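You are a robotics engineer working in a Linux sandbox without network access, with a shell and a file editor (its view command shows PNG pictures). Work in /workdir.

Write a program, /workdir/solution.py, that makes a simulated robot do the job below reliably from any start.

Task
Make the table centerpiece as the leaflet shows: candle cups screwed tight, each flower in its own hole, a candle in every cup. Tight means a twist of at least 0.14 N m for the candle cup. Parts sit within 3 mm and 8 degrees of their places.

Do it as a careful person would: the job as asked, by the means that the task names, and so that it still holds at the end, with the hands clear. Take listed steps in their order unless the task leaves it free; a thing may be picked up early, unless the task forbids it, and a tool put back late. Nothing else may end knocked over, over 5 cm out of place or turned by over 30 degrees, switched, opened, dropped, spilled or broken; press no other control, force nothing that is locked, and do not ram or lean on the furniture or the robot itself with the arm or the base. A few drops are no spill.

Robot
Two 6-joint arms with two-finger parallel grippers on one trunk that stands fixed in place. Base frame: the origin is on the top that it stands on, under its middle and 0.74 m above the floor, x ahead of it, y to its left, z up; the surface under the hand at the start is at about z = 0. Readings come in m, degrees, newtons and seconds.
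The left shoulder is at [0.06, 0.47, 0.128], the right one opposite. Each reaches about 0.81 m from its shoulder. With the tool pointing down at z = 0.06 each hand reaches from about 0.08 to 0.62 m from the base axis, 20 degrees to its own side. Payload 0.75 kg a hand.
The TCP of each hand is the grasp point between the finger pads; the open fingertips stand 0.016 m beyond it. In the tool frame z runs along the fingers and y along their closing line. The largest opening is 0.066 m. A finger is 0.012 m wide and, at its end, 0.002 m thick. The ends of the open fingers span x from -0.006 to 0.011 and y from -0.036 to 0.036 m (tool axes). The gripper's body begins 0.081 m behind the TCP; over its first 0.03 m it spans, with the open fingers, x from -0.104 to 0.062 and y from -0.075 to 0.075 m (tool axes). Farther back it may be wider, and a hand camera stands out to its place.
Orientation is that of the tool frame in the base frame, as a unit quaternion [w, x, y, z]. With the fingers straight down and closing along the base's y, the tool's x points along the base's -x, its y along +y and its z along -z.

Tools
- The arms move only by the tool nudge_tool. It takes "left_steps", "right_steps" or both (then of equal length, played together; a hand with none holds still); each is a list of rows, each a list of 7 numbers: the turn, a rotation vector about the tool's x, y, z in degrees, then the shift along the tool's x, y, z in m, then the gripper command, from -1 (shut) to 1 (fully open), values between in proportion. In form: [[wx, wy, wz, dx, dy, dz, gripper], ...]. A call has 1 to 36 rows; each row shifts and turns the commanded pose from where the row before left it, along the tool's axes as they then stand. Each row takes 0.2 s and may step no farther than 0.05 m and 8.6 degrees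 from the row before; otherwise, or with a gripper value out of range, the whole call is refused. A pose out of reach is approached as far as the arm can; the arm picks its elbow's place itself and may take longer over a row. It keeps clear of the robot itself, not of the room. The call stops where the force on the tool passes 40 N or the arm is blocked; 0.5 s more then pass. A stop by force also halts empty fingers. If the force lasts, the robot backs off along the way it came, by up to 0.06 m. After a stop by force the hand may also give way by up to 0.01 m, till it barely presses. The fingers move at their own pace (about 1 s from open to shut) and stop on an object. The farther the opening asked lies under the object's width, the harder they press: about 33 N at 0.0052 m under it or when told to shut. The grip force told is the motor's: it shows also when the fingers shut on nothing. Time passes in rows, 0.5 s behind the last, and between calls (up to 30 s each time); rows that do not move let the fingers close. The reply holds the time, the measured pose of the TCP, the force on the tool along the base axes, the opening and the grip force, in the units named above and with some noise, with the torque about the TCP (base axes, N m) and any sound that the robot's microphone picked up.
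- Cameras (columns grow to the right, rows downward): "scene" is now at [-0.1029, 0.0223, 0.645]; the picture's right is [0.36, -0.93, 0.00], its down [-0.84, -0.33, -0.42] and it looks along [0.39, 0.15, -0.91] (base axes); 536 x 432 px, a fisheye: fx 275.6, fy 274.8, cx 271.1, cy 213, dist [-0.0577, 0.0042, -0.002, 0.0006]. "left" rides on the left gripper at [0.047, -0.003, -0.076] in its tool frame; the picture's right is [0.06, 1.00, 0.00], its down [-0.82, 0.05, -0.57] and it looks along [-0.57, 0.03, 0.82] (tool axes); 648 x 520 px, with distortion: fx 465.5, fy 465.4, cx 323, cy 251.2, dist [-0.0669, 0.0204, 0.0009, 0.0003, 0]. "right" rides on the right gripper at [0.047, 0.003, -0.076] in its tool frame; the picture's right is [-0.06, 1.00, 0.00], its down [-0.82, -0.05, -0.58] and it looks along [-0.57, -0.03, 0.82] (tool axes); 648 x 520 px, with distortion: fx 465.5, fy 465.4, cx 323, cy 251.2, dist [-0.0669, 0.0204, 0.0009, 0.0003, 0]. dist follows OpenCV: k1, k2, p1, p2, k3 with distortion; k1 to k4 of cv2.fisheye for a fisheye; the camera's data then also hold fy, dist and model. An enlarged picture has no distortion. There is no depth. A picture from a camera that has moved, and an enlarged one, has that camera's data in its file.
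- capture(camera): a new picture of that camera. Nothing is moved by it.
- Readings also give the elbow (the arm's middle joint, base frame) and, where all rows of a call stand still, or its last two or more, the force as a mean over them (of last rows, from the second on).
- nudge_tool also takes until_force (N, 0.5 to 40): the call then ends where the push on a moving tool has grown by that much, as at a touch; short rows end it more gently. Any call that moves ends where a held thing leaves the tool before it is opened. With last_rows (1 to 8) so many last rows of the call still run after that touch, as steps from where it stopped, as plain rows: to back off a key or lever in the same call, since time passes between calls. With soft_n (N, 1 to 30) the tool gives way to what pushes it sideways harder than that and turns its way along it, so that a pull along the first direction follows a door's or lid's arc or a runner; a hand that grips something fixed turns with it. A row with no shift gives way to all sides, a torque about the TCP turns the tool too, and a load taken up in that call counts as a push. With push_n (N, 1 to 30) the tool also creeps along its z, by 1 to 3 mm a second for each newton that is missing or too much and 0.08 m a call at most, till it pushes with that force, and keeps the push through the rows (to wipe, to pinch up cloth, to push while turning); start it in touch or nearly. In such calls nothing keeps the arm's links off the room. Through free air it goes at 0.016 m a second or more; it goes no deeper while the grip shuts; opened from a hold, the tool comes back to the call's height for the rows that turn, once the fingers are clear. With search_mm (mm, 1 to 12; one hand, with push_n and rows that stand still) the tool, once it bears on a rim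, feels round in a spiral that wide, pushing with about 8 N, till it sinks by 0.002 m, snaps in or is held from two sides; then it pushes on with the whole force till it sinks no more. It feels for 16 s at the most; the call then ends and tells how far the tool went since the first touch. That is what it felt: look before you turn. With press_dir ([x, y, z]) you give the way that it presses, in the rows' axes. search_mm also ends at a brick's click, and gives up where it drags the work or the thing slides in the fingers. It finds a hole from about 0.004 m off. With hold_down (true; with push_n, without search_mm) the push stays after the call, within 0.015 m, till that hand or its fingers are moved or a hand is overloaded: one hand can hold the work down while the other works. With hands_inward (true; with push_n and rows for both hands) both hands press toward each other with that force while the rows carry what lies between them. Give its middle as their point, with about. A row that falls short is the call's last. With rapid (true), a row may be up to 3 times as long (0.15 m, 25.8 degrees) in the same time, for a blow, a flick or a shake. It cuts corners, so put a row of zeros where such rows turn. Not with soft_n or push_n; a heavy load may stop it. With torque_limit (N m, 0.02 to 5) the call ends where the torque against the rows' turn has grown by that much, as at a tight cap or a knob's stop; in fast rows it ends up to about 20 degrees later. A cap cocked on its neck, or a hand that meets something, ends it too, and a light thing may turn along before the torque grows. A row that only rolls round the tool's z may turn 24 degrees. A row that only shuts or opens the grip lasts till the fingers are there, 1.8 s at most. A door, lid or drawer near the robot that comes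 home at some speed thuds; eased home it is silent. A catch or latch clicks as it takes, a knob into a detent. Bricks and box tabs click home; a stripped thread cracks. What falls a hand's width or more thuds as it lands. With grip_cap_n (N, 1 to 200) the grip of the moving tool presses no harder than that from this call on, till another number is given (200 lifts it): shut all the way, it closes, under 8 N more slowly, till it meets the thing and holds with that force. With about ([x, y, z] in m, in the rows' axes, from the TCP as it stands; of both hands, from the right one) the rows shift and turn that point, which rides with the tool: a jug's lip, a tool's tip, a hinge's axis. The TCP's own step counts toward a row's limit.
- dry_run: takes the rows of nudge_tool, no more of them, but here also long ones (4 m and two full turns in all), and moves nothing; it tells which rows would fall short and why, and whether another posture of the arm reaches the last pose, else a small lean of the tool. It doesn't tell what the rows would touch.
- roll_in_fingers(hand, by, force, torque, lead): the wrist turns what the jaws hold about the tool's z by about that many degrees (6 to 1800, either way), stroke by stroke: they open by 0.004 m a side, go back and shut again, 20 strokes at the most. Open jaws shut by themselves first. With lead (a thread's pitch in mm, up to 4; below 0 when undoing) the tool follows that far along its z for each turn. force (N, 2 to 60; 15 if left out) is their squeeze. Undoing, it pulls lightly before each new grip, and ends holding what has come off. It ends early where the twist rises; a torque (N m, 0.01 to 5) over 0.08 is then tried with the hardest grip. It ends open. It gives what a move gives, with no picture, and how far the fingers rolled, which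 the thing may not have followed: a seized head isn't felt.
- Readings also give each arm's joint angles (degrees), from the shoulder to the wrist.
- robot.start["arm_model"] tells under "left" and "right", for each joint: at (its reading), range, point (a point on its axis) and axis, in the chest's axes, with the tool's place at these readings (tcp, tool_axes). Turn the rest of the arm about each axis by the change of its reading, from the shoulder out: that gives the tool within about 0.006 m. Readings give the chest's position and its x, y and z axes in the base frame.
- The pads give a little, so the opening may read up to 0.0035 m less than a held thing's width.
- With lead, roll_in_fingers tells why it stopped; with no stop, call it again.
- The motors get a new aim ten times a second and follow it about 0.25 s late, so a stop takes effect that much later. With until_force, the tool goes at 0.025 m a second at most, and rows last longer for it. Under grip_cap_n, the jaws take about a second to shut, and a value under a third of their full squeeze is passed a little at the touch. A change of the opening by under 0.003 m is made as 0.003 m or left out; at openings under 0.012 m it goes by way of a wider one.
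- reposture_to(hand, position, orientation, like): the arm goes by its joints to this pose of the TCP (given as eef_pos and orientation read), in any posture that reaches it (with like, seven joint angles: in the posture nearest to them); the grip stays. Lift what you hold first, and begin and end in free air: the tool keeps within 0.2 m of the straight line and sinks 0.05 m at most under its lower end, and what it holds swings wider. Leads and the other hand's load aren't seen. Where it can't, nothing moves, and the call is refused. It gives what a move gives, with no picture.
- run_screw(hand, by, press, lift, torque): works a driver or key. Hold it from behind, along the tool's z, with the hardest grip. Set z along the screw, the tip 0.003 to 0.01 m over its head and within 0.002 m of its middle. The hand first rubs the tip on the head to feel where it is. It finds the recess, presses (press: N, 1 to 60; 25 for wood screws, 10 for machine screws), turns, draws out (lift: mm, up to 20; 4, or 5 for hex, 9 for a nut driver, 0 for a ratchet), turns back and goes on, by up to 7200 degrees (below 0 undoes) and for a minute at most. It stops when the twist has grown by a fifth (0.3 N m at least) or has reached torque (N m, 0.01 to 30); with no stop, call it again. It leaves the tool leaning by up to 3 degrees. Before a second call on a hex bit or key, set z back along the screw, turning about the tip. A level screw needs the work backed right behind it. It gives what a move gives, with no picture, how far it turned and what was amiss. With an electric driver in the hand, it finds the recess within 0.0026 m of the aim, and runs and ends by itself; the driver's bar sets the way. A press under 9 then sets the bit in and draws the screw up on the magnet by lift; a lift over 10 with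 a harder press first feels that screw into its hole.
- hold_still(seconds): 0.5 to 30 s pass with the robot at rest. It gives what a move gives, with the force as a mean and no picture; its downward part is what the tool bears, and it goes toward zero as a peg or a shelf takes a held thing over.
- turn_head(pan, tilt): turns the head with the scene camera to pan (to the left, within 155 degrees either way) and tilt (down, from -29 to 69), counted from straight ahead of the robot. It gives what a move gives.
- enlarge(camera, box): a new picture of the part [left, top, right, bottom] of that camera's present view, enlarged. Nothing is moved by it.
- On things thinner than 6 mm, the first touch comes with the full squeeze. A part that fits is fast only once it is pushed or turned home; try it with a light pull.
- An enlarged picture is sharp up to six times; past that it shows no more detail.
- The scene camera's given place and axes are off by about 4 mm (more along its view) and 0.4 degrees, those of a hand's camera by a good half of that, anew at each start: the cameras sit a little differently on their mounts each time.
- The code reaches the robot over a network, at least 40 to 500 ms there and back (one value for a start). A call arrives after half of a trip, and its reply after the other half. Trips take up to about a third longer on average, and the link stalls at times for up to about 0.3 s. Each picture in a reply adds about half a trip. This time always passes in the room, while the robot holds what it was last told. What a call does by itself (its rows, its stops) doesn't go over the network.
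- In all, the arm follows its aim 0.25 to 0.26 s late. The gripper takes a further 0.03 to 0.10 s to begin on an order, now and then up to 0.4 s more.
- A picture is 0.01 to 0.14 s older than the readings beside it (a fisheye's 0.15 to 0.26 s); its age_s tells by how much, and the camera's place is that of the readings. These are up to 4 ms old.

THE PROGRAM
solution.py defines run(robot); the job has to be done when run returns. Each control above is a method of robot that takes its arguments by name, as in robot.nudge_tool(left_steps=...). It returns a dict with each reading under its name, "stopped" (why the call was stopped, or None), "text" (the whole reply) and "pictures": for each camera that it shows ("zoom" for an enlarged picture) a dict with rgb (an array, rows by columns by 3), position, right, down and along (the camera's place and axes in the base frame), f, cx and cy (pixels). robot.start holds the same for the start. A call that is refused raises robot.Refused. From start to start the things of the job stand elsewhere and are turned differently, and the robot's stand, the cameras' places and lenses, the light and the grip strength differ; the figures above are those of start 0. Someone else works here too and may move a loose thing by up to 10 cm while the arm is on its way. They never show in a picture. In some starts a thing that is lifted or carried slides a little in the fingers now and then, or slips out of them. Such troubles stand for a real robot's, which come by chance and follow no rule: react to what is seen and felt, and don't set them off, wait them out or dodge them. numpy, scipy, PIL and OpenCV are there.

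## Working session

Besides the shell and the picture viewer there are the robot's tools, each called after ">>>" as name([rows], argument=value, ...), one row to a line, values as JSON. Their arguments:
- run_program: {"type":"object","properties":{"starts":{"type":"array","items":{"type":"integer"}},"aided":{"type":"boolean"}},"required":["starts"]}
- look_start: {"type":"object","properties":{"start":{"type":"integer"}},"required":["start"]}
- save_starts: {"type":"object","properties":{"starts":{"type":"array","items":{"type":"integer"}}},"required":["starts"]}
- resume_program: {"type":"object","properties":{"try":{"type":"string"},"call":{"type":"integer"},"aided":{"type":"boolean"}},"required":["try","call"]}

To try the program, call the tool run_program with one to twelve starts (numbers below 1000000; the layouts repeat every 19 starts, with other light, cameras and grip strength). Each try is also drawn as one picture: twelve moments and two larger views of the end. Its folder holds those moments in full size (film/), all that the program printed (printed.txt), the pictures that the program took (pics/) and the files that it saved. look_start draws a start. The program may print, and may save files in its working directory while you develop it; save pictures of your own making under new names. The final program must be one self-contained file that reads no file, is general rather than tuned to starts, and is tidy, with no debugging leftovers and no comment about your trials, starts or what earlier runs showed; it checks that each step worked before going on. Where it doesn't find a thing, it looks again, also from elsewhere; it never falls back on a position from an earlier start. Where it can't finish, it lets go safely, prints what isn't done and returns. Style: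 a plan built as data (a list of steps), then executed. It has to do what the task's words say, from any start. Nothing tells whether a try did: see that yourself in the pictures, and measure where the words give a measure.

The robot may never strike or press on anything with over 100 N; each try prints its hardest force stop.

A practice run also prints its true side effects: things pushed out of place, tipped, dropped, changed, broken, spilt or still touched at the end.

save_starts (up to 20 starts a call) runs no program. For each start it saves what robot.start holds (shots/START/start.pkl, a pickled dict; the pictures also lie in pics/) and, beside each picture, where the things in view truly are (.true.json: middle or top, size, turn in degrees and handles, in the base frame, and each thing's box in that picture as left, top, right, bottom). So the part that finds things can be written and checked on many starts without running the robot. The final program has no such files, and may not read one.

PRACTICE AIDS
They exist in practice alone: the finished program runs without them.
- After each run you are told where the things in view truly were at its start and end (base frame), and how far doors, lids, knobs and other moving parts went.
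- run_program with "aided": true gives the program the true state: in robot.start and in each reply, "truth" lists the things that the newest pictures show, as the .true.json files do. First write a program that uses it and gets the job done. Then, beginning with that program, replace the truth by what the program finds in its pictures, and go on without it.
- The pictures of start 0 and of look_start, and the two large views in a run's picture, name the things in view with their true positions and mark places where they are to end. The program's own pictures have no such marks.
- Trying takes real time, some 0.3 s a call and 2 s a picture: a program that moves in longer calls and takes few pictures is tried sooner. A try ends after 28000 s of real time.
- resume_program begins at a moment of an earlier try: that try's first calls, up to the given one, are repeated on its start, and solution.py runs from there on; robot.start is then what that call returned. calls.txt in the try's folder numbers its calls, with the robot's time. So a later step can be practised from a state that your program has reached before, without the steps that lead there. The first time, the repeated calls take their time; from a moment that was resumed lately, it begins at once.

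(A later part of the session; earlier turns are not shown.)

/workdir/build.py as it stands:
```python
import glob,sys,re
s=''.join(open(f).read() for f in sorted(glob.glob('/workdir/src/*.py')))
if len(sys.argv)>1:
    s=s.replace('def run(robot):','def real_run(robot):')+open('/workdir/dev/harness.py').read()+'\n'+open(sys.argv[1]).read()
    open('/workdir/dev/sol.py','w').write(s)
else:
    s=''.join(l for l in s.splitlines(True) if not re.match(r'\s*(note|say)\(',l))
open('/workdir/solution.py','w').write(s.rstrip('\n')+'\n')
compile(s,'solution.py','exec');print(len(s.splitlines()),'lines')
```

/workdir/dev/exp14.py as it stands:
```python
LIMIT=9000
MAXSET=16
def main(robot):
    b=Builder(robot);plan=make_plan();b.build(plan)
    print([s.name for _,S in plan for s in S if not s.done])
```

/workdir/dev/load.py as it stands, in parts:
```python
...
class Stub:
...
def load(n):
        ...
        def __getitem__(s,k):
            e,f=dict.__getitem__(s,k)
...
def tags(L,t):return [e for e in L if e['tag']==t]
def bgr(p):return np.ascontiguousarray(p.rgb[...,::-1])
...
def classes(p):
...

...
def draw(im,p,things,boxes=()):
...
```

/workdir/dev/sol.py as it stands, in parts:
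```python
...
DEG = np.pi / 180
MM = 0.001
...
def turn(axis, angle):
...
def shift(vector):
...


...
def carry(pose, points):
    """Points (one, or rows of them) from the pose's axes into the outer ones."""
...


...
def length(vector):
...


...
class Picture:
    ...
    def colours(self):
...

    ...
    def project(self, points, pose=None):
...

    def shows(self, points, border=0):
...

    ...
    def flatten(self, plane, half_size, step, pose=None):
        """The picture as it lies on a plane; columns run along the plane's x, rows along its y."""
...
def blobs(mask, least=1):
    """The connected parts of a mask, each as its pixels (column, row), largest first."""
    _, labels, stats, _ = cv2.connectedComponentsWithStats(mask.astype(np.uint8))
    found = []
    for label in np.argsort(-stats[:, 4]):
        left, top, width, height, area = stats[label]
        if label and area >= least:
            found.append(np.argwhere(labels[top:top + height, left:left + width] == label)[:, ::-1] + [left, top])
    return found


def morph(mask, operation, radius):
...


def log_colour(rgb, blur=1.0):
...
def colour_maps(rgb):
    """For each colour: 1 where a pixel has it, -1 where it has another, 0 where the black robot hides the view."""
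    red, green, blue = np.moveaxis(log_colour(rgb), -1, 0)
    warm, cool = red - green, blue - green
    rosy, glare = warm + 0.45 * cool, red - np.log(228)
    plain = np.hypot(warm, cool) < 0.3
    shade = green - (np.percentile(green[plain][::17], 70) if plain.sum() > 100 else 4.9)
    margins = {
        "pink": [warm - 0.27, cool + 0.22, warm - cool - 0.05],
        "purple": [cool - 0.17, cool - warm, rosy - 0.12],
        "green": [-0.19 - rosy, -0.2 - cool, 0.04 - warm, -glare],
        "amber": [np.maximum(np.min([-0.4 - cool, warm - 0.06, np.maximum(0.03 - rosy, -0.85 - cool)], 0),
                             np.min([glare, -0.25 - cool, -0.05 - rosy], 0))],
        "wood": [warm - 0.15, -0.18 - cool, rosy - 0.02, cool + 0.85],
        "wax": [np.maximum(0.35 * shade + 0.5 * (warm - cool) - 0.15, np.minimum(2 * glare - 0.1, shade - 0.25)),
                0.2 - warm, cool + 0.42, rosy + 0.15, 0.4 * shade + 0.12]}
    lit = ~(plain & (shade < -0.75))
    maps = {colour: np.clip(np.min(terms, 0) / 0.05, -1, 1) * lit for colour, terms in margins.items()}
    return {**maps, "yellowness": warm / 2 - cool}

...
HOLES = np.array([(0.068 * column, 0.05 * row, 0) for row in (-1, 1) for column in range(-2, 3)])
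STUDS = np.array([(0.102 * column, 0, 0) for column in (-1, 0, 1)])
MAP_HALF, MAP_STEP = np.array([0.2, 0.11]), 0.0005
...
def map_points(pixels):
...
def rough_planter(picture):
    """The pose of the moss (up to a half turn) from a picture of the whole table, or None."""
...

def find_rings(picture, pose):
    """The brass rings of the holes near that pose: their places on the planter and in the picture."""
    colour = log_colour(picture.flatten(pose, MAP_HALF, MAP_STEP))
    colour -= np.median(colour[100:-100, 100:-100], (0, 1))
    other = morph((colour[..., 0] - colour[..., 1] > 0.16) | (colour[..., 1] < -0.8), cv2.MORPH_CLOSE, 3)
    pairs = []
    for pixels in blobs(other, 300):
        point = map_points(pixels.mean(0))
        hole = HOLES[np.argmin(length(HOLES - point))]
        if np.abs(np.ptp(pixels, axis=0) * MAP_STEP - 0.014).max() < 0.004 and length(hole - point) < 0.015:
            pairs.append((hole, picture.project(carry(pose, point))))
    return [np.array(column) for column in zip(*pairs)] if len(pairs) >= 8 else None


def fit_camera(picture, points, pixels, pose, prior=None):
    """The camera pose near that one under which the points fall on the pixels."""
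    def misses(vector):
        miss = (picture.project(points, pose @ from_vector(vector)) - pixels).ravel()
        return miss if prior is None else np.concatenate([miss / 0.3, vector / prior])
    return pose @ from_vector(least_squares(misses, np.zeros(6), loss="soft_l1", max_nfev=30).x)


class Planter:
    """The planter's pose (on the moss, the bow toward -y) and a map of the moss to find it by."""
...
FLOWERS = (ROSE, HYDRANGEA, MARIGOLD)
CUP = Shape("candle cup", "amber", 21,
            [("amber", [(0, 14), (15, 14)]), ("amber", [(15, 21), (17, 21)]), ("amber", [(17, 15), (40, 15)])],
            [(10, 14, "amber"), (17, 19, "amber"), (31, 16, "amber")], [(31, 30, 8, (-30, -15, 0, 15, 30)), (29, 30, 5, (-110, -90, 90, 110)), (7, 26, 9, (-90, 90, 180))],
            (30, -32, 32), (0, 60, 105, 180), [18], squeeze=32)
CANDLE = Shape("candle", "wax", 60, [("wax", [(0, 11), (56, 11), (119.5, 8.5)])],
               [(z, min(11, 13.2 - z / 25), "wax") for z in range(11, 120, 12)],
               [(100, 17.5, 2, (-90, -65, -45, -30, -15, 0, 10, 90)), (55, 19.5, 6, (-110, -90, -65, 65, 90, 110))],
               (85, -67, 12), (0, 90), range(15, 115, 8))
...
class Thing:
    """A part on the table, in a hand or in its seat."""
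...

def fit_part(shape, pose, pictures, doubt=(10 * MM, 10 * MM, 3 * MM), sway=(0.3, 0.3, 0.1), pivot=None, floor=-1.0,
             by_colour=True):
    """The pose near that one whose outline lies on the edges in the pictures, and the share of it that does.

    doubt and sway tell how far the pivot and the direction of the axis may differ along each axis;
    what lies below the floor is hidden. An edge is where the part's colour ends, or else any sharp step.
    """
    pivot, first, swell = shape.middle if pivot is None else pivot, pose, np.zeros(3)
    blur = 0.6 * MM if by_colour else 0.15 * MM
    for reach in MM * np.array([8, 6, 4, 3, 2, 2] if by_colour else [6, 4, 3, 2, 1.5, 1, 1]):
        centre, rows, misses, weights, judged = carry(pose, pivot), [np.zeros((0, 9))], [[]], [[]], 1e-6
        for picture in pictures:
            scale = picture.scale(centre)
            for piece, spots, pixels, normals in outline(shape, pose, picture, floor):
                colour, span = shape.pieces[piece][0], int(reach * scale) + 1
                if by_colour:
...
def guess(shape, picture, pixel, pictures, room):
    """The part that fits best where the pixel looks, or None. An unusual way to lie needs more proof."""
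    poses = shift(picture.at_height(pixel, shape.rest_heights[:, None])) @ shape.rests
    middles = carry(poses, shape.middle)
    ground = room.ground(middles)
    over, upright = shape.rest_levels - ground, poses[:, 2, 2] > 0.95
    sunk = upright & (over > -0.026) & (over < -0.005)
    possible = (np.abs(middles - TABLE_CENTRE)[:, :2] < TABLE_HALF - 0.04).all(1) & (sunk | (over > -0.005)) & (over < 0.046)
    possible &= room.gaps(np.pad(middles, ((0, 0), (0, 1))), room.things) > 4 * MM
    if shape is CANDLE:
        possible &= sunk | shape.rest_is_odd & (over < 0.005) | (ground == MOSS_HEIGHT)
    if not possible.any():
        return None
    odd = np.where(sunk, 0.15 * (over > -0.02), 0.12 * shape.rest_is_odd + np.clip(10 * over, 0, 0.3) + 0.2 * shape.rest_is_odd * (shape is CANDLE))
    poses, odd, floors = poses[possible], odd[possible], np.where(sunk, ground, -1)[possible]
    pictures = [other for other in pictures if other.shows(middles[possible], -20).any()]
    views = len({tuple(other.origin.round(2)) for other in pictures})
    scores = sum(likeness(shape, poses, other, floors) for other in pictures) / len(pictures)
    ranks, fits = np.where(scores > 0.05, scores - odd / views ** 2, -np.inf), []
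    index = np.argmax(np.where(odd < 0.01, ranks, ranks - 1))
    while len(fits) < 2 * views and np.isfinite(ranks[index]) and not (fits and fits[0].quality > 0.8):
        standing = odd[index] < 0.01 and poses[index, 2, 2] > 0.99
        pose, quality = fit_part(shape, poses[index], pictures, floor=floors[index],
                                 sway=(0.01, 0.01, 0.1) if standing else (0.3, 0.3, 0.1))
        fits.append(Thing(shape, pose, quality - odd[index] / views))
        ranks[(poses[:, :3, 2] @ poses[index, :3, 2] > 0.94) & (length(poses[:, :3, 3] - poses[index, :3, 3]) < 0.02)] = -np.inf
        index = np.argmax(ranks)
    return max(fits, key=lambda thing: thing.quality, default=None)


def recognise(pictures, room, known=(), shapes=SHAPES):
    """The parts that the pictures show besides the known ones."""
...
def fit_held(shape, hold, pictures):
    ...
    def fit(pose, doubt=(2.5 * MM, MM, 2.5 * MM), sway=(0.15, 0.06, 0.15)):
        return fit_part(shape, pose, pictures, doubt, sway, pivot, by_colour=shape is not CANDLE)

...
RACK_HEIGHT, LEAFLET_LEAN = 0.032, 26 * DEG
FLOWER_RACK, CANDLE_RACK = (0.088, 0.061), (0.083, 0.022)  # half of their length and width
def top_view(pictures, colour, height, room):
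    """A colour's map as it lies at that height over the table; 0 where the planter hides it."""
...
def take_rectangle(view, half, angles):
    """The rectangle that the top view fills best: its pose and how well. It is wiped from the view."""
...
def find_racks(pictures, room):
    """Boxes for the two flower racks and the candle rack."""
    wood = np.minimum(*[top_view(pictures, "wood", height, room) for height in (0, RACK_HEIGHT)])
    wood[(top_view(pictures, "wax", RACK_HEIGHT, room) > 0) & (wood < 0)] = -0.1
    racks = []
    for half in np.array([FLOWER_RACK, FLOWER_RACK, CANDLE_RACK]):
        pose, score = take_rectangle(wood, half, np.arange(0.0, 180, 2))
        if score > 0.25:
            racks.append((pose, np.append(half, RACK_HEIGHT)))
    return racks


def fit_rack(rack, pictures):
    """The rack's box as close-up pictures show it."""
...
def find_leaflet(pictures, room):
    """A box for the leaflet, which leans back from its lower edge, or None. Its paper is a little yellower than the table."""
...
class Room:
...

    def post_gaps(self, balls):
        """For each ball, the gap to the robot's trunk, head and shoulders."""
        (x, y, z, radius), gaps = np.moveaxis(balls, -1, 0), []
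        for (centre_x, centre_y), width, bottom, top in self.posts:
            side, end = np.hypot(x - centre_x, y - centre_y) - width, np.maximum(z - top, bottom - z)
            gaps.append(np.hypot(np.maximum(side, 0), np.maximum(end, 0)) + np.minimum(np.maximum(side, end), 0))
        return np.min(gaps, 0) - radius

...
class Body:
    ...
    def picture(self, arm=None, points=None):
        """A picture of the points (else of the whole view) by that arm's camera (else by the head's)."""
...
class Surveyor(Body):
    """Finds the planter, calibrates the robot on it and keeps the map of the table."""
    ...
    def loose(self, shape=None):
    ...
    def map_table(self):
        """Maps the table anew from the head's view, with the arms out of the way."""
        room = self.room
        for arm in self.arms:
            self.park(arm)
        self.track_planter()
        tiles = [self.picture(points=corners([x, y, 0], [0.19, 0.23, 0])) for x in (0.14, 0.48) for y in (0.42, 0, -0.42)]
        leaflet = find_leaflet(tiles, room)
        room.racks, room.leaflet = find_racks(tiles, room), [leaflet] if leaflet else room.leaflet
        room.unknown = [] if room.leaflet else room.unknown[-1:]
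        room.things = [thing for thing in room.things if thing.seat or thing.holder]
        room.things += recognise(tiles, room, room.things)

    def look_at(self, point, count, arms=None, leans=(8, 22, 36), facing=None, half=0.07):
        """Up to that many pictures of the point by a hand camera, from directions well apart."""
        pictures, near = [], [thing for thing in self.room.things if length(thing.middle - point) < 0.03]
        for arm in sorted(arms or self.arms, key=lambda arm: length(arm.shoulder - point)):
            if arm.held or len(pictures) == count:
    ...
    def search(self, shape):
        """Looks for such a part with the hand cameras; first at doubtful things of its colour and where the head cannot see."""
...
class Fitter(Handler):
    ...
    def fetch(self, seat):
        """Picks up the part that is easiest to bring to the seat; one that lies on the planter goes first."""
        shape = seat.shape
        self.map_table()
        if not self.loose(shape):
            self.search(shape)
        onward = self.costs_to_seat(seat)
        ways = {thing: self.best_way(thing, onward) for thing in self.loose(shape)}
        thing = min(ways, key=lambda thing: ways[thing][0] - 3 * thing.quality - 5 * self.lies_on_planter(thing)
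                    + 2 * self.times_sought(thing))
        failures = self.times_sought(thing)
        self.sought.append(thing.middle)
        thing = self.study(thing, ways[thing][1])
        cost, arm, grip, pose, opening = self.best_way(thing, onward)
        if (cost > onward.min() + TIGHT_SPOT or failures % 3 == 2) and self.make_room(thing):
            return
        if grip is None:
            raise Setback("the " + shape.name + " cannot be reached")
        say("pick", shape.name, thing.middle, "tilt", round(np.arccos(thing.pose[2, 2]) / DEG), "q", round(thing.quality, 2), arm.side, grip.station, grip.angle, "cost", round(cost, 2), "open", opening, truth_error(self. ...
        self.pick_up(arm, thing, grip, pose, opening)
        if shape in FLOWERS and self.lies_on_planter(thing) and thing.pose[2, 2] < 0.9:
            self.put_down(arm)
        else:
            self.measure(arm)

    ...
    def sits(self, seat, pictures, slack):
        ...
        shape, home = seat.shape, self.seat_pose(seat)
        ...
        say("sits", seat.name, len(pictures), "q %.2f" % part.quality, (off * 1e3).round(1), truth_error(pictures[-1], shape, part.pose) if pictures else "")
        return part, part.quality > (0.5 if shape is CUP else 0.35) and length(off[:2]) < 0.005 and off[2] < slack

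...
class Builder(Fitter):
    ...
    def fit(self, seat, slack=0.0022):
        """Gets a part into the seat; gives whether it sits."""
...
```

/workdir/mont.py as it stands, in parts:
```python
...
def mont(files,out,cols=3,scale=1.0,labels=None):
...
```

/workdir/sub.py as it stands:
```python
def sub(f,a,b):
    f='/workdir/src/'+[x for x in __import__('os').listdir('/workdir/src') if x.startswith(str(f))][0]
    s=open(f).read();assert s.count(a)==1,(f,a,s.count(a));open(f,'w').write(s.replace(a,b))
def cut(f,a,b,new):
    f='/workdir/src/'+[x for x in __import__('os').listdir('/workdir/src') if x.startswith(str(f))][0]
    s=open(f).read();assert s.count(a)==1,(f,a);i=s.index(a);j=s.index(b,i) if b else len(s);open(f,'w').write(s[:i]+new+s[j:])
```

View /workdir/v/a.png

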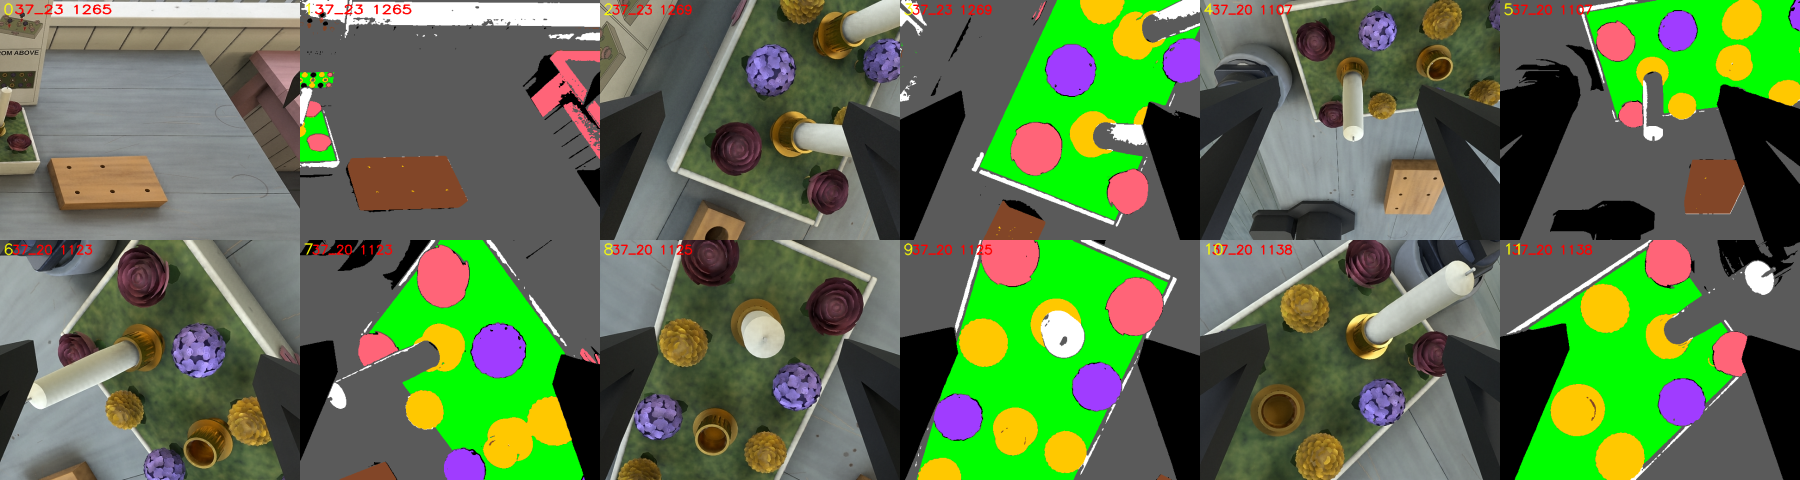

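```bash
cd /workdir/dev && cat > t56.py <<'E'
from load import *
from multiprocessing import Pool
def holes(room):
    return [pose@shift([x,0,.008]) for pose,half in room.racks if half[1]==CANDLE_RACK[1] for x in(-.06,0,.06)]
def job(d):
    L,P=load(d);b=Surveyor(Stub(int(d.split('_')[1])));r=b.room;r.unknown=[]
    r.planter=Planter.__new__(Planter);r.planter.pose=tags(L,'calib')[0]['planter'].copy()
    ks=sorted(P);cam={k:dict.__getitem__(P,k)[0]['cam'] for k in ks};out=[]
    sets=[k for k in ks if all(cam.get(k+i)=='scene' for i in range(6)) and cam.get(k+6)!='scene']
    for k in sets[:1]+sets[-3:]:
        tiles=[P[k+i] for i in range(6)];r.racks=find_racks(tiles,r)
        T=[t for p in tiles for t in p.truth if t['name']=='taper candle']
        nxt=[P[j] for j in ks if j>k+5][:2]
        for views,nm in((tiles,'head'),(nxt,'hand')):
            if nm=='hand':
                if k==sets[0] or any(p.cam=='scene' for p in nxt):continue
                r.racks=[fit_rack(x,nxt) for x in r.racks]
            for h in holes(r):
                mid=carry(h,CANDLE.middle)
                if nm=='hand' and not all(p.shows(mid,20) for p in nxt):continue
                dd=min([length(np.array(t['centre'])-mid) for t in T],default=1)
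                pose,q=fit_part(CANDLE,h,views,(3*MM,3*MM,MM),(.02,.02,.1),floor=RACK_HEIGHT,by_colour=False)
                pc,qc=fit_part(CANDLE,h,views,(3*MM,3*MM,MM),(.02,.02,.1),floor=RACK_HEIGHT)
                out.append((d,k,nm,dd<.025,q,qc,length(pose[:3,3]-h[:3,3])*1e3,length(pose[:3,3]-pc[:3,3])*1e3))
    return out
if __name__=='__main__':
    R=sum(Pool(2).map(job,['37_%d'%s for s in(19,20,21,22,23,25,27,28,30,31,34)]),[])
    for nm in('head','hand'):
        for pos in(True,False):
            v=np.array([x[4:] for x in R if x[2]==nm and x[3]==pos])
            print(nm,pos,len(v),np.percentile(v,[0,10,50,90,100],0).round(2).T.tolist())
    for x in R:
        if x[3] and x[4]<.6 or not x[3] and x[4]>.5:print(x[:4],np.round(x[4:],2))
E
time python3 t56.py
```

```text
head True 60 [[0.06, 0.16, 0.92, 0.97, 0.99], [0.4, 0.48, 0.72, 0.9, 0.95], [1.23, 1.78, 3.14, 4.55, 6.08], [0.32, 0.5, 1.21, 4.04, 8.81]]
head False 33 [[0.0, 0.03, 0.06, 0.1, 0.17], [0.0, 0.0, 0.0, 0.0, 0.0], [0.0, 0.15, 0.57, 1.93, 2.93], [0.0, 0.15, 0.57, 1.93, 2.93]]
hand True 26 [[0.52, 0.86, 0.94, 0.96, 0.98], [0.43, 0.62, 0.87, 0.97, 0.98], [0.56, 0.73, 1.19, 1.88, 2.32], [0.08, 0.19, 0.39, 0.96, 10.46]]
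hand False 21 [[0.0, 0.0, 0.12, 0.18, 0.21], [0.0, 0.0, 0.0, 0.01, 0.03], [0.0, 0.0, 1.31, 2.22, 6.06], [0.0, 0.0, 1.66, 3.36, 4.62]]
('37_21', 1112, 'hand', np.True_) [ 0.52  0.43  0.56 10.46]
('37_23', 49, 'head', np.True_) [0.16 0.48 3.98 3.51]
('37_23', 49, 'head', np.True_) [0.17 0.53 4.43 4.76]
('37_27', 55, 'head', np.True_) [0.13 0.42 3.5  3.93]
('37_27', 55, 'head', np.True_) [0.16 0.42 5.41 3.96]
('37_27', 55, 'head', np.True_) [0.09 0.51 2.48 5.23]
('37_30', 57, 'head', np.True_) [0.06 0.63 1.23 8.81]
('37_30', 57, 'head', np.True_) [0.06 0.67 4.54 5.79]
('37_30', 1236, 'head', np.True_) [0.13 0.66 3.78 4.74]
real	0m54.932s
user	1m36.269s
sys	0m3.051s
```

```bash
cd /workdir && cat > /tmp/e1.py <<'E'
from sub import *
cut(40,'def find_rings(','def fit_camera(','''def find_rings(picture, pose):
    """The holes near that pose, told by their brass rings or, in glare, by their dark middles: their places and pixels."""
    colour = log_colour(picture.flatten(pose, MAP_HALF, MAP_STEP))
    colour -= np.median(colour[100:-100, 100:-100], (0, 1))
    dark, brass = colour[..., 1] < -0.8, colour[..., 0] - colour[..., 1] > 0.16
    for mask, width in ((dark | brass, 0.014), (dark, 0.007)):
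        pairs = []
        for pixels in blobs(morph(mask, cv2.MORPH_CLOSE, 3), 0.38 * (width / MAP_STEP) ** 2):
            point = map_points(pixels.mean(0))
            hole = HOLES[np.argmin(length(HOLES - point))]
            if np.abs(np.ptp(pixels, axis=0) * MAP_STEP / width - 1).max() < 0.29 and length(hole - point) < 0.015:
                pairs.append((hole, picture.project(carry(pose, point))))
        if len(pairs) >= 8:
            return [np.array(column) for column in zip(*pairs)]
    return None


''')
sub(50,'''floor=-1.0,
             by_colour=True):''','''floor=-1.0,
             rough=False):''')
sub(50,'''    what lies below the floor is hidden. An edge is where the part's colour ends, or else any sharp step.
    """
''','''    what lies below the floor is hidden. An edge is where the part's colour ends; for the pale candle,
    unless the pose is only a rough guess, it is any sharp step.
    """
    by_colour = rough or shape is not CANDLE
''')
sub(50,'''        pose, quality = fit_part(shape, poses[index], pictures, floor=floors[index],
                                 sway=(0.01, 0.01, 0.1) if standing else (0.3, 0.3, 0.1))
''','''        options = {"floor": floors[index], "sway": (0.01, 0.01, 0.1) if standing else (0.3, 0.3, 0.1)}
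        pose, quality = fit_part(shape, poses[index], pictures, rough=True, **options)
        if shape is CANDLE and quality > 0.2 and views > 1:
            pose, quality = max((pose, quality), fit_part(shape, pose, pictures, **options), key=lambda fit: fit[1])
''')
sub(50,'''    found = []
    for colour in dict.fromkeys(''','''    found = []
    for pose in room.candle_holes() if CANDLE in shapes else ():
        candle = Thing(CANDLE, *fit_part(CANDLE, pose, pictures, (3 * MM, 3 * MM, MM), (0.02, 0.02, 0.1), floor=RACK_HEIGHT))
        if candle.quality > 0.5 and any(picture.shows(candle.middle, 20) for picture in pictures):
            found.append(candle)
    for colour in dict.fromkeys(''')
sub(50,"pivot, by_colour=shape is not CANDLE)","pivot)")
sub(50,"if they have slid","if they have slid") if False else None
sub(60,'''    def post_gaps(self''','''    def candle_holes(self):
        """The poses of candles that stand in their rack."""
        return [pose @ shift([x, 0, 0.008]) for pose, half in self.racks if half[1] == CANDLE_RACK[1] for x in (-0.06, 0, 0.06)]

    def post_gaps(self''')
sub(70,'''        room.things += recognise(tiles, room, room.things)
''','''        room.things += recognise(tiles, room, room.things)
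        candles = [thing for thing in room.things if thing.shape is CANDLE and thing.quality > 0.4]
        if len(candles) < len(STUDS):  # in glare a candle hardly shows, so any hole of its rack may hold one
            room.things += [Thing(CANDLE, pose, 0.3) for pose in room.candle_holes()
                            if all(length(thing.pose[:3, 3] - pose[:3, 3]) > 0.025 for thing in self.loose(CANDLE))]
''')
sub(85,'''        if not self.loose(shape):
            self.search(shape)
''','''        if not self.loose(shape):
            self.search(shape)
        elif min(map(self.times_sought, self.loose(shape))) % 4 == 3:
            with suppress(Setback):
                self.search(shape)
''')
sub(85,"part.quality > (0.5 if shape is CUP else 0.35)","part.quality > (0.35 if shape in FLOWERS else 0.5)")
E
python3 /tmp/e1.py; python3 build.py dev/exp14.py; grep -n by_colour src/*.py dev/t5[56].py | cut -c1-120; cd dev; cat > t57.py <<'E'
from load import *
for d in ('37_29','37_19','37_20'):
    L,P=load(d);ks=sorted(P)[:2];pose=rough_planter(P[ks[0]]);q=P[ks[1]]
    R=find_rings(q,pose);pl=Planter(q,pose,R);print(d,len(R[0]),length(q.project(R[0],pl.seen_from)-R[1]).round(2))
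L,P=load('37_29');ks=sorted(P)[:2];pose=rough_planter(P[ks[0]])
b=Surveyor(Stub(29));r=b.room;r.unknown=[];r.planter=Planter(P[ks[1]],pose,find_rings(P[ks[1]],pose))
t=[P[ks[0]]];r.racks=find_racks(t,r);lf=find_leaflet(t,r);T=recognise(t,r);print(len(r.racks),lf is not None,[(x.shape.name,round(x.quality,2)) for x in T])
mont([draw(bgr(t[0]).copy(),t[0],T,r.racks+([lf] if lf else [])),classes(t[0])],'/workdir/v/a.png',2)
E
python3 t57.py
```

```text
2221 lines
src/50_seeing.py:60:    by_colour = rough or shape is not CANDLE
src/50_seeing.py:62:    blur = 0.6 * MM if by_colour else 0.15 * MM
src/50_seeing.py:63:    for reach in MM * np.array([8, 6, 4, 3, 2, 2] if by_colour else [6, 4, 3, 2, 1.5, 1, 1]):
src/50_seeing.py:69:                if by_colour:
dev/t55.py:17:        a=[fit_part(CANDLE,home,pics,(2*MM,2*MM,6*MM),(.03,.03,.1),floor=home[2,3]+.0225,by_colour=c) for 
dev/t56.py:22:                pose,q=fit_part(CANDLE,h,views,(3*MM,3*MM,MM),(.02,.02,.1),floor=RACK_HEIGHT,by_colour=FalTraceback (most recent call last):
  File "/workdir/dev/t57.py", line 4, in <module>
    R=find_rings(q,pose);pl=Planter(q,pose,R);print(d,len(R[0]),length(q.project(R[0],pl.seen_from)-R[1]).round(2))
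                            ~~~~~~~^^^^^^^^^^
  File "/workdir/dev/sol.py", line 463, in __init__
    self.seen_from = fit_camera(picture, *rings, invert(pose) @ picture.pose)
                     ~~~~~~~~~~^^^^^^^^^^^^^^^^^^^^^^^^^^^^^^^^^^^^^^^^^^^^^^
TypeError: Value after * must be an iterable, not NoneType
```

```bash
cd /workdir/dev && python3 - <<'E'
from load import *
L,P=load('37_29');ks=sorted(P)
for a,b_ in zip(ks[:6:2],ks[1:6:2]):
  pose=rough_planter(P[a]);q=P[b_]
  colour=log_colour(q.flatten(pose,MAP_HALF,MAP_STEP));colour-=np.median(colour[100:-100,100:-100],(0,1))
  for nm,m in (('dark',colour[...,1]<-.8),('.24',(colour[...,1]<-.8)|(colour[...,0]-colour[...,1]>.24)),('.2',(colour[...,1]<-.8)|(colour[...,0]-colour[...,1]>.2))):
    print(nm,[(len(px),*(np.ptp(px,axis=0)*.5).tolist(),int(length(HOLES-map_points(px.mean(0))).min()*1e3)) for px in blobs(morph(m,cv2.MORPH_CLOSE,3),50) if length(HOLES-map_points(px.mean(0))).min()<.02])
E
```

```text
dark [(105, 5.0, 5.5, 2), (102, 5.0, 5.0, 2), (92, 5.0, 5.0, 1), (88, 4.5, 4.5, 1), (85, 4.5, 5.0, 1), (82, 4.5, 4.5, 1), (82, 4.5, 4.5, 0), (79, 4.5, 5.0, 0), (78, 4.5, 4.5, 0), (76, 4.0, 4.5, 0)]
.24 [(268, 12.0, 9.0, 1), (204, 11.5, 9.0, 0), (92, 5.0, 5.0, 1), (88, 4.5, 4.5, 1), (85, 4.5, 5.0, 1), (82, 4.5, 4.5, 1), (82, 4.5, 4.5, 0), (79, 4.5, 5.0, 0), (78, 4.5, 4.5, 0), (76, 4.0, 4.5, 0)]
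.2 [(479, 13.0, 12.0, 1), (477, 12.5, 12.5, 1), (115, 8.5, 5.0, 1), (98, 5.0, 5.0, 1), (88, 5.0, 5.0, 1), (82, 4.5, 4.5, 0), (82, 4.5, 4.5, 1), (79, 4.5, 4.5, 0), (79, 4.5, 5.0, 0), (78, 4.5, 4.5, 0)]
dark [(106, 5.5, 5.5, 2), (105, 5.0, 5.5, 2), (97, 5.0, 5.0, 1), (90, 5.0, 4.5, 1), (85, 4.5, 4.5, 1), (85, 5.0, 4.5, 0), (82, 4.5, 4.5, 0), (81, 4.5, 4.5, 1), (78, 4.5, 4.5, 0), (77, 4.0, 4.5, 0)]
.24 [(263, 11.5, 9.0, 1), (208, 10.5, 8.5, 1), (97, 5.0, 5.0, 1), (90, 5.0, 4.5, 1), (85, 5.0, 4.5, 0), (85, 4.5, 4.5, 1), (82, 4.5, 4.5, 0), (81, 4.5, 4.5, 1), (78, 4.5, 4.5, 0), (77, 4.0, 4.5, 0)]
.2 [(499, 12.5, 12.5, 1), (472, 12.5, 12.5, 2), (144, 9.0, 5.5, 0), (100, 5.0, 5.0, 1), (90, 5.0, 4.5, 0), (85, 4.5, 5.0, 1), (85, 4.5, 4.5, 1), (83, 4.5, 4.5, 0), (81, 4.5, 4.5, 0), (78, 4.5, 4.5, 0)]
dark [(99, 5.0, 5.0, 1), (95, 5.0, 5.0, 2), (94, 5.0, 5.0, 1), (84, 4.5, 4.5, 1), (81, 4.5, 4.5, 0), (81, 4.5, 4.5, 1), (79, 4.5, 4.5, 0), (78, 4.5, 4.5, 0), (77, 4.0, 4.5, 1), (77, 4.5, 4.5, 0)]
.24 [(213, 11.5, 9.5, 1), (170, 11.5, 6.0, 1), (94, 5.0, 5.0, 1), (84, 4.5, 4.5, 1), (81, 4.5, 4.5, 1), (81, 4.5, 4.5, 0), (79, 4.5, 4.5, 0), (78, 4.5, 4.5, 0), (77, 4.5, 4.5, 0), (77, 4.0, 4.5, 1)]
.2 [(467, 12.5, 12.0, 1), (463, 12.5, 12.0, 1), (108, 5.5, 5.5, 1), (90, 5.5, 4.5, 0), (87, 5.0, 4.5, 1), (87, 5.0, 5.0, 0), (86, 5.0, 4.5, 1), (79, 4.5, 4.5, 0), (78, 4.5, 4.5, 0), (77, 4.0, 4.5, 1)]
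```

```bash
cd /workdir && python3 - <<'E'
from sub import *
sub(40,"for mask, width in ((dark | brass, 0.014), (dark, 0.007)):","for mask, least, most in ((dark | brass, 0.01, 0.018), (dark, 0.003, 0.008)):")
sub(40,"0.38 * (width / MAP_STEP) ** 2):","0.75 * (least / MAP_STEP) ** 2):")
sub(40,'''            point = map_points(pixels.mean(0))
''','''            point, sides = map_points(pixels.mean(0)), np.ptp(pixels, axis=0) * MAP_STEP
''')
sub(40,"if np.abs(np.ptp(pixels, axis=0) * MAP_STEP / width - 1).max() < 0.29 and length","if least < sides.min() and sides.max() < most and length")
E
python3 build.py dev/exp14.py; cd dev; python3 t57.py
```

```text
2221 lines
37_29 10 [0.09 0.06 0.03 0.08 0.04 0.05 0.06 0.1  0.04 0.07]
37_19 10 [0.02 0.05 0.01 0.02 0.04 0.04 0.05 0.06 0.08 0.06]
37_20 10 [0.06 0.05 0.08 0.07 0.01 0.06 0.01 0.01 0.06 0.05]
0 True [('marigold', np.float64(0.6)), ('marigold', np.float64(0.46)), ('marigold', np.float64(0.57)), ('candle cup', np.float64(0.59)), ('candle cup', np.float64(0.52)), ('marigold', np.float64(0.37)), ('rose', np.float64(0.52)), ('rose', np.float64(0.47)), ('rose', np.float64(0.42)), ('hydrangea', np.float64(0.62)), ('hydrangea', np.float64(0.48)), ('hydrangea', np.float64(0.42))]
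```

View /workdir/v/a.png

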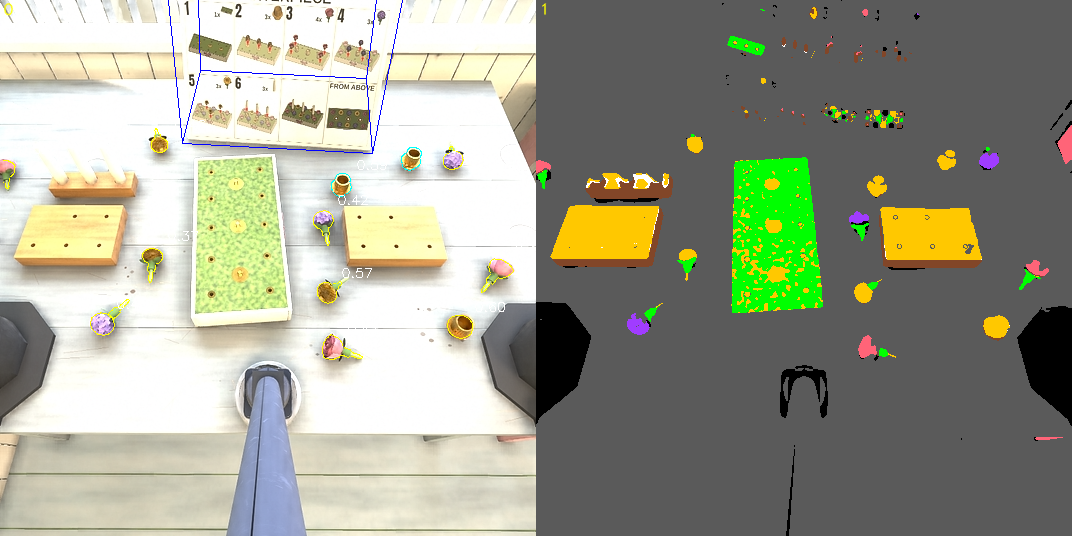

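```bash
cd /workdir && python3 - <<'E'
from sub import *
sub(30,'''        "wood": [warm - 0.15, -0.18 - cool, rosy - 0.02, cool + 0.85],
''','''        "wood": [np.maximum(np.minimum(warm - 0.15, rosy - 0.02), np.minimum(glare, -0.25 - cool)), -0.18 - cool, cool + 0.85],
''')
E
python3 build.py dev/exp14.py; cd dev; python3 t57.py | tail -1 | cut -c1-100; cat > t58.py <<'E'
from load import *
# racks on first tile set of each run vs truth
for d in ['37_%d'%s for s in(19,20,21,22,23,25,27,28,30,31,34)]+['33_5','33_7','33_13','33_14']:
    L,P=load(d);b=Surveyor(Stub(int(d.split('_')[1])));r=b.room;r.unknown=[]
    ks=sorted(P);cam={k:dict.__getitem__(P,k)[0]['cam'] for k in ks}
    k=[k for k in ks if all(cam.get(k+i)=='scene' for i in range(6)) and cam.get(k+6)!='scene'][0]
    tiles=[P[k+i] for i in range(6)];T=[t for p in tiles for t in p.truth]
    pl=[t for t in T if 'planter' in t['name']][0]
    r.planter=Planter.__new__(Planter);r.planter.pose=shift([*pl['centre'][:2],.045])@turn(2,pl['yaw']*DEG)
    R=find_racks(tiles,r)
    print(d,[int(min(length(np.array(t['centre'][:2])-p[:2,3]) for t in T if 'rack' in t['name'] or 'stand' in t['name'] or 'candle' in t['name'])*1e3) for p,h in R],end='; ')
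E
python3 t58.py
```

```text
2221 lines
3 True [('marigold', np.float64(0.6)), ('marigold', np.float64(0.46)), ('marigold', np.float64(0.57)
37_19 [112, 195, 1]; 37_20 [128, 118, 3]; 37_21 [179, 142, 6]; 37_22 [115, 124, 2]; 37_23 [131, 112, 19]; 37_25 [156, 129, 8]; 37_27 [142, 108, 19]; 37_28 [257, 121, 11]; 37_30 [171, 114, 24]; 37_31 [138, 134, 9]; 37_34 [195, 126, 5]; 33_5 [138, 162, 8]; 33_7 [147, 143, 5]; 33_13 [202, 259, 7]; 33_14 [175, 99, 11]; 
```

```bash
cd /workdir/dev && cat > t59.py <<'E'
from load import *
ims=[]
for d in ['37_23','37_27','37_30']:
    L,P=load(d);b=Surveyor(Stub(int(d.split('_')[1])));r=b.room;r.unknown=[]
    ks=sorted(P);cam={k:dict.__getitem__(P,k)[0]['cam'] for k in ks}
    k=[k for k in ks if all(cam.get(k+i)=='scene' for i in range(6)) and cam.get(k+6)!='scene'][0]
    tiles=[P[k+i] for i in range(6)];T=[t for p in tiles for t in p.truth]
    r.planter=Planter.__new__(Planter);r.planter.pose=tags(L,'calib')[0]['planter'].copy()
    R=find_racks(tiles,r);c=R[2][0][:3,3]
    p=max(tiles,key=lambda p:-length(p.project(c)-p.size/2));u=p.project(c).astype(int)
    for im in (draw(bgr(p).copy(),p,[],R[2:]),classes(p)):
        im=cv2.copyMakeBorder(im,150,150,150,150,0)[u[1]:u[1]+260,u[0]:u[0]+300];ims.append(im)
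mont(ims,'/workdir/v/a.png',6)
E
python3 t59.py
```

```text
(no output)
```

View /workdir/v/a.png

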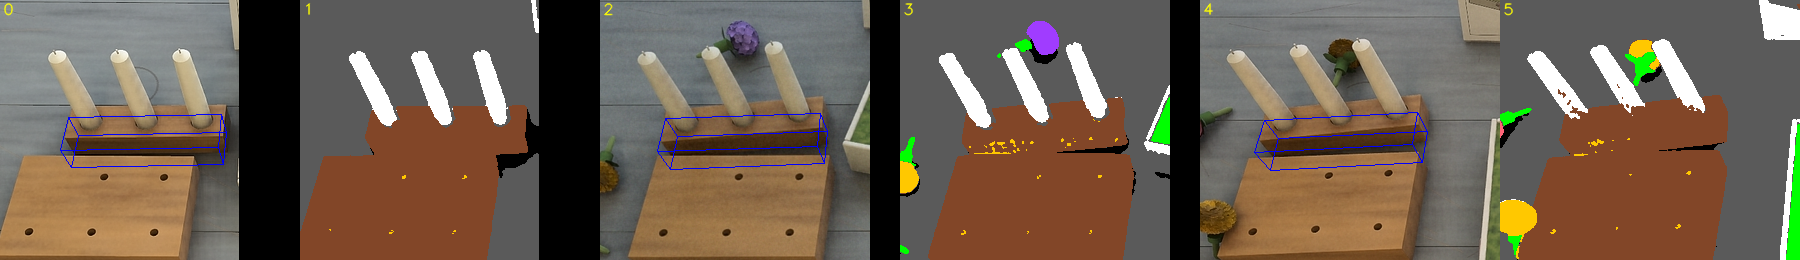

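```bash
cd /workdir/dev && cat > t60.py <<'E'
from load import *
from multiprocessing import Pool
def variant(pictures,room,waxv,lit):
    wood=np.minimum(*[top_view(pictures,"wood",h,room) for h in(0,RACK_HEIGHT)])
    if lit:
        light=top_view(pictures,"light",RACK_HEIGHT,room)
        wood[(wood>0)&(light<np.median(light[wood>0])-lit)]=0
    wax=(top_view(pictures,"wax",RACK_HEIGHT,room)>0)&(wood<=0)
    near=morph(wood>0,cv2.MORPH_CLOSE,5)
    wood[wax]=-.1;wood[wax&near]=waxv
    return [take_rectangle(wood,half,np.arange(0.,180,2)) for half in np.array([FLOWER_RACK,FLOWER_RACK,CANDLE_RACK])]
V=[(-.1,0),(1,0),(-.1,.45),(1,.45),(1,.55)]
def job(d):
    L,P=load(d);b=Surveyor(Stub(int(d.split('_')[1])));r=b.room;r.unknown=[]
    ks=sorted(P);cam={k:dict.__getitem__(P,k)[0]['cam'] for k in ks}
    k=[k for k in ks if all(cam.get(k+i)=='scene' for i in range(6)) and cam.get(k+6)!='scene'][0]
    tiles=[P[k+i] for i in range(6)];T=[t for p in tiles for t in p.truth]
    for p in tiles:p.colours['light']=log_colour(p.rgb)[...,1]
    pl=[t for t in T if 'planter' in t['name']][0];y=pl['yaw']*DEG;true=np.array(pl['centre'][:2])+.002*np.array([-np.sin(y),np.cos(y)])
    c=tags(L,'calib');sh=c[0]['planter'][:2,3]-true if c else np.zeros(2)
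    r.planter=Planter.__new__(Planter);r.planter.pose=shift([*true+sh,.045])@turn(2,y)
    C=np.unique([t['centre'][:2] for t in T if t['name']=='taper candle'],axis=0)+sh
    out=[]
    for v in V:
        R=variant(tiles,r,*v);H=carry(R[2][0],[(x,0,0) for x in(-.06,0,.06)])[:,:2]
        out.append(int(length(C[:,None]-H).min(1).max()*1e3))
    return d,bool(c),out,np.round([s for _,s in R],2)
if __name__=='__main__':
    for x in Pool(2).map(job,['37_%d'%s for s in(19,20,21,22,23,25,27,28,30,31,34)]+['33_5','33_7','33_13','33_14']+['26_%d'%s for s in(0,4,9,10,12,15,17)]):print(*x)
E
python3 t60.py
```

```text
37_19 True [4, 4, 4, 4, 4] [0.68 0.63 0.48]
37_20 True [3, 3, 3, 3, 3] [1.05 1.04 0.94]
37_21 True [4, 4, 4, 4, 4] [1.05 1.04 0.85]
37_22 True [5, 5, 5, 5, 5] [1.03 1.   0.85]
37_23 True [21, 11, 6, 6, 6] [1.05 1.02 0.86]
37_25 True [8, 8, 8, 8, 8] [0.98 0.75 0.91]
37_27 True [23, 4, 2, 2, 2] [1.01 0.95 0.76]
37_28 True [3, 3, 3, 3, 3] [0.98 0.9  0.8 ]
37_30 True [30, 8, 5, 5, 5] [1.06 1.02 0.87]
37_31 True [1, 1, 1, 1, 1] [1.03 1.   0.77]
37_34 True [4, 4, 3, 3, 3] [1.01 0.99 0.99]
33_5 False [10, 10, 10, 10, 10] [1.05 1.02 0.89]
33_7 False [5, 5, 5, 5, 5] [1.04 1.03 0.95]
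33_13 False [7, 7, 7, 7, 7] [1.03 1.01 0.93]
33_14 True [20, 17, 5, 5, 5] [1.03 0.99 0.84]
26_0 True [19, 4, 2, 2, 4] [1.02 1.01 0.81]
26_4 True [21, 18, 6, 6, 6] [1.03 1.02 0.8 ]
26_9 True [21, 6, 3, 3, 3] [1.03 1.01 0.85]
26_10 True [6, 6, 6, 6, 6] [1.03 1.02 0.84]
26_12 True [3, 3, 3, 3, 3] [1.02 0.99 0.78]
26_15 True [8, 8, 5, 5, 5] [0.99 0.9  0.63]
26_17 True [119, 119, 3, 3, 3] [1.02 0.78 0.74]
```

```bash
cd /workdir && python3 - <<'E'
from sub import *
sub(30,'return {**maps, "yellowness": warm / 2 - cool}','return {**maps, "yellowness": warm / 2 - cool, "brightness": green}')
sub(50,'''    """Boxes for the two flower racks and the candle rack."""
    wood = np.minimum(*[top_view(pictures, "wood", height, room) for height in (0, RACK_HEIGHT)])
''','''    """Boxes for the two flower racks and the candle rack. Their sides are darker than their tops."""
    wood = np.minimum(*[top_view(pictures, "wood", height, room) for height in (0, RACK_HEIGHT)])
    brightness = top_view(pictures, "brightness", RACK_HEIGHT, room)
    if (wood > 0).any():
        wood[(wood > 0) & (brightness < np.median(brightness[wood > 0]) - 0.45)] = 0
''')
E
python3 build.py dev/exp14.py; cd dev; python3 t57.py | tail -1 | cut -c1-10; cat > t61.py <<'E'
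from load import *
ims=[]
for d in ['37_19','26_17','37_25','37_29']:
    L,P=load(d);b=Surveyor(Stub(int(d.split('_')[1])));r=b.room;r.unknown=[]
    ks=sorted(P);cam={k:dict.__getitem__(P,k)[0]['cam'] for k in ks}
    if d=='37_29':
        tiles=[P[ks[0]]];pose=rough_planter(tiles[0])
    else:
        k=[k for k in ks if all(cam.get(k+i)=='scene' for i in range(6)) and cam.get(k+6)!='scene'][0]
        tiles=[P[k+i] for i in range(6)];pose=tags(L,'calib')[0]['planter'].copy()
    r.planter=Planter.__new__(Planter);r.planter.pose=pose
    r.racks=find_racks(tiles,r);T=recognise(tiles,r);print(d,[(x.shape.name[:8],round(float(x.quality),2)) for x in T if x.shape is CANDLE],len(T))
    p=P[ks[0]];im=draw(bgr(p).copy(),p,T,r.racks);h=im.shape[0];ims.append(cv2.resize(im[int(h*.15):int(h*.75)],None,fx=1.6,fy=1.6))
mont(ims,'/workdir/v/a.png',2)
E
python3 t61.py
```

```text
2224 lines
3 True [('
37_19 [('candle', 0.93), ('candle', 0.91), ('candle', 0.94)] 15
26_17 [('candle', 0.65), ('candle', 0.73), ('candle', 0.6)] 13
37_25 [('candle', 0.98), ('candle', 0.98), ('candle', 0.94)] 17
37_29 [] 12
```

View /workdir/v/a.png

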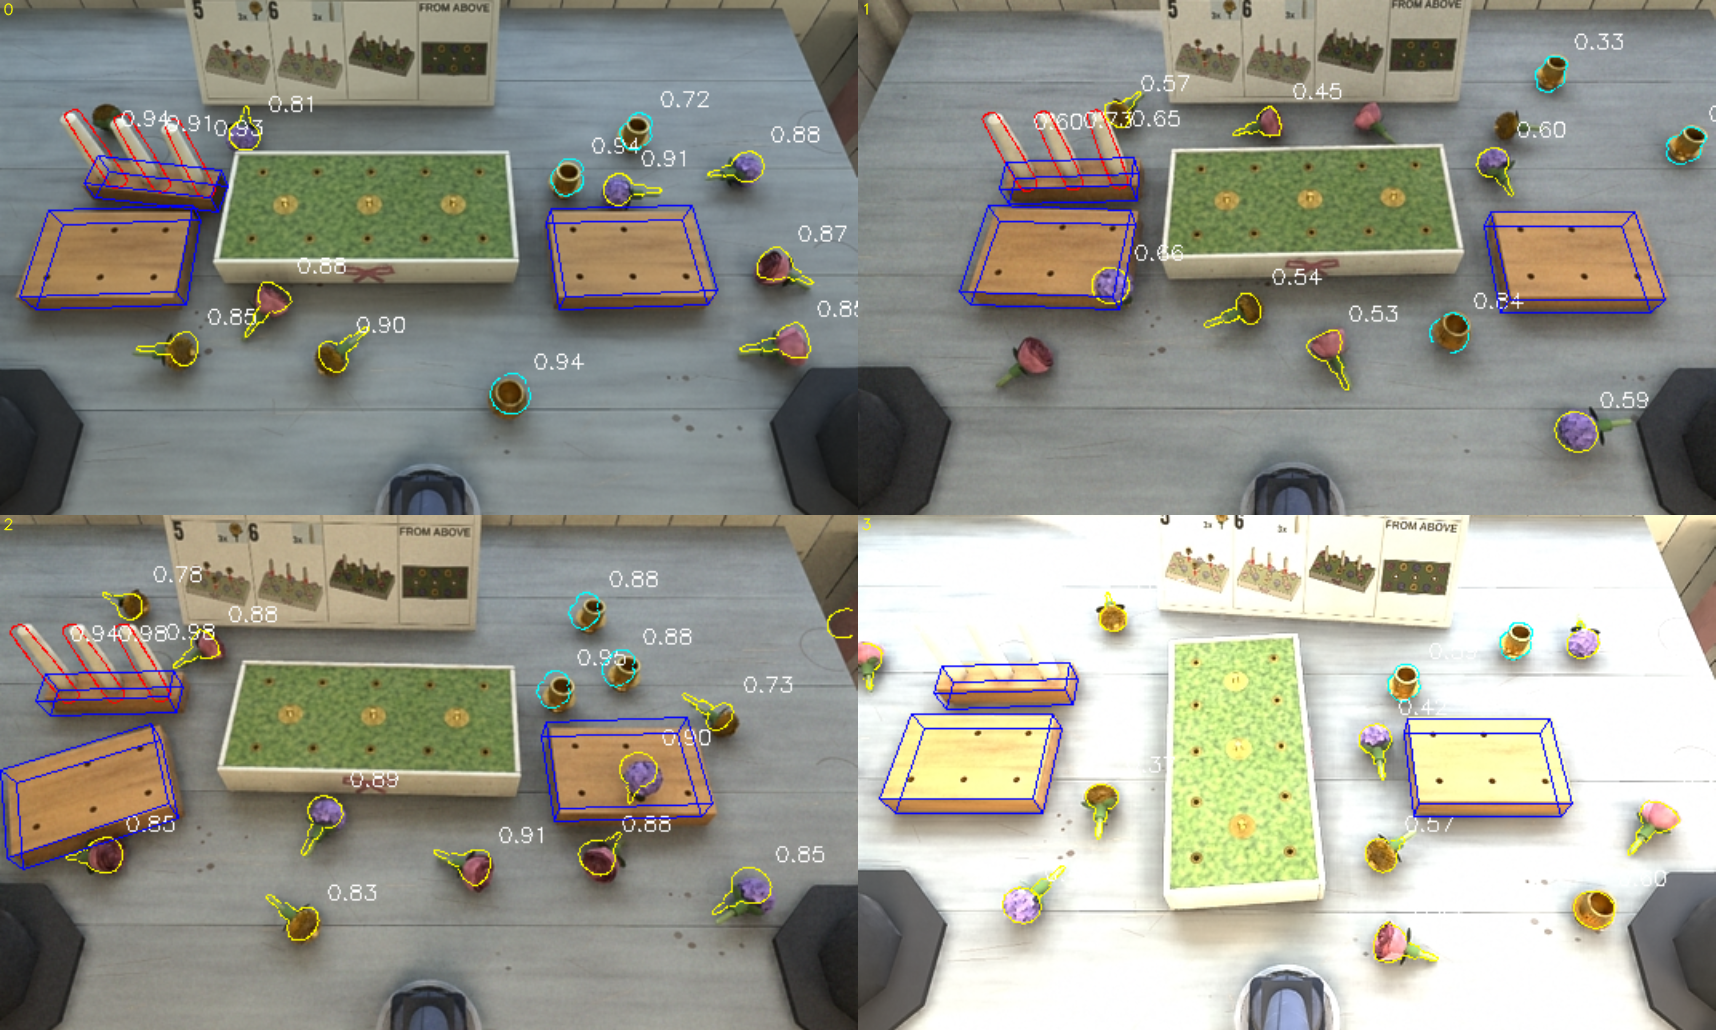

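```bash
cd /workdir/dev && python3 - <<'E'
from load import *
d='26_17'
L,P=load(d);b=Surveyor(Stub(17));r=b.room;r.unknown=[]
ks=sorted(P);cam={k:dict.__getitem__(P,k)[0]['cam'] for k in ks}
S=[k for k in ks if all(cam.get(k+i)=='scene' for i in range(6)) and cam.get(k+6)!='scene'];print(S,[(k,cam[k][0]) for k in ks])
k=S[0];tiles=[P[k+i] for i in range(6)];print([t.size for t in tiles],[round(t.focus) for t in tiles])
ims=[]
for p in (tiles[0],tiles[4],tiles[5]):ims+=[bgr(p),classes(p)]
mont([cv2.resize(i,(420,380)) for i in ims],'/workdir/v/a.png',6)
E
```

```text
[49] [(7, 's'), (8, 's'), (10, 'l'), (12, 'l'), (14, 'l'), (16, 'l'), (18, 'l'), (20, 'l'), (22, 'l'), (24, 'l'), (26, 'l'), (29, 'r'), (31, 'r'), (33, 'r'), (35, 'r'), (37, 'r'), (39, 'r'), (41, 'r'), (43, 'r'), (45, 'r'), (47, 's'), (48, 's'), (49, 's'), (50, 's'), (51, 's'), (52, 's'), (53, 's'), (54, 's')]
[array([536, 536]), array([536, 536]), array([536, 536]), array([536, 536]), array([536, 536]), array([536, 536])] [682, 573, 743, 834, 731, 125]
```

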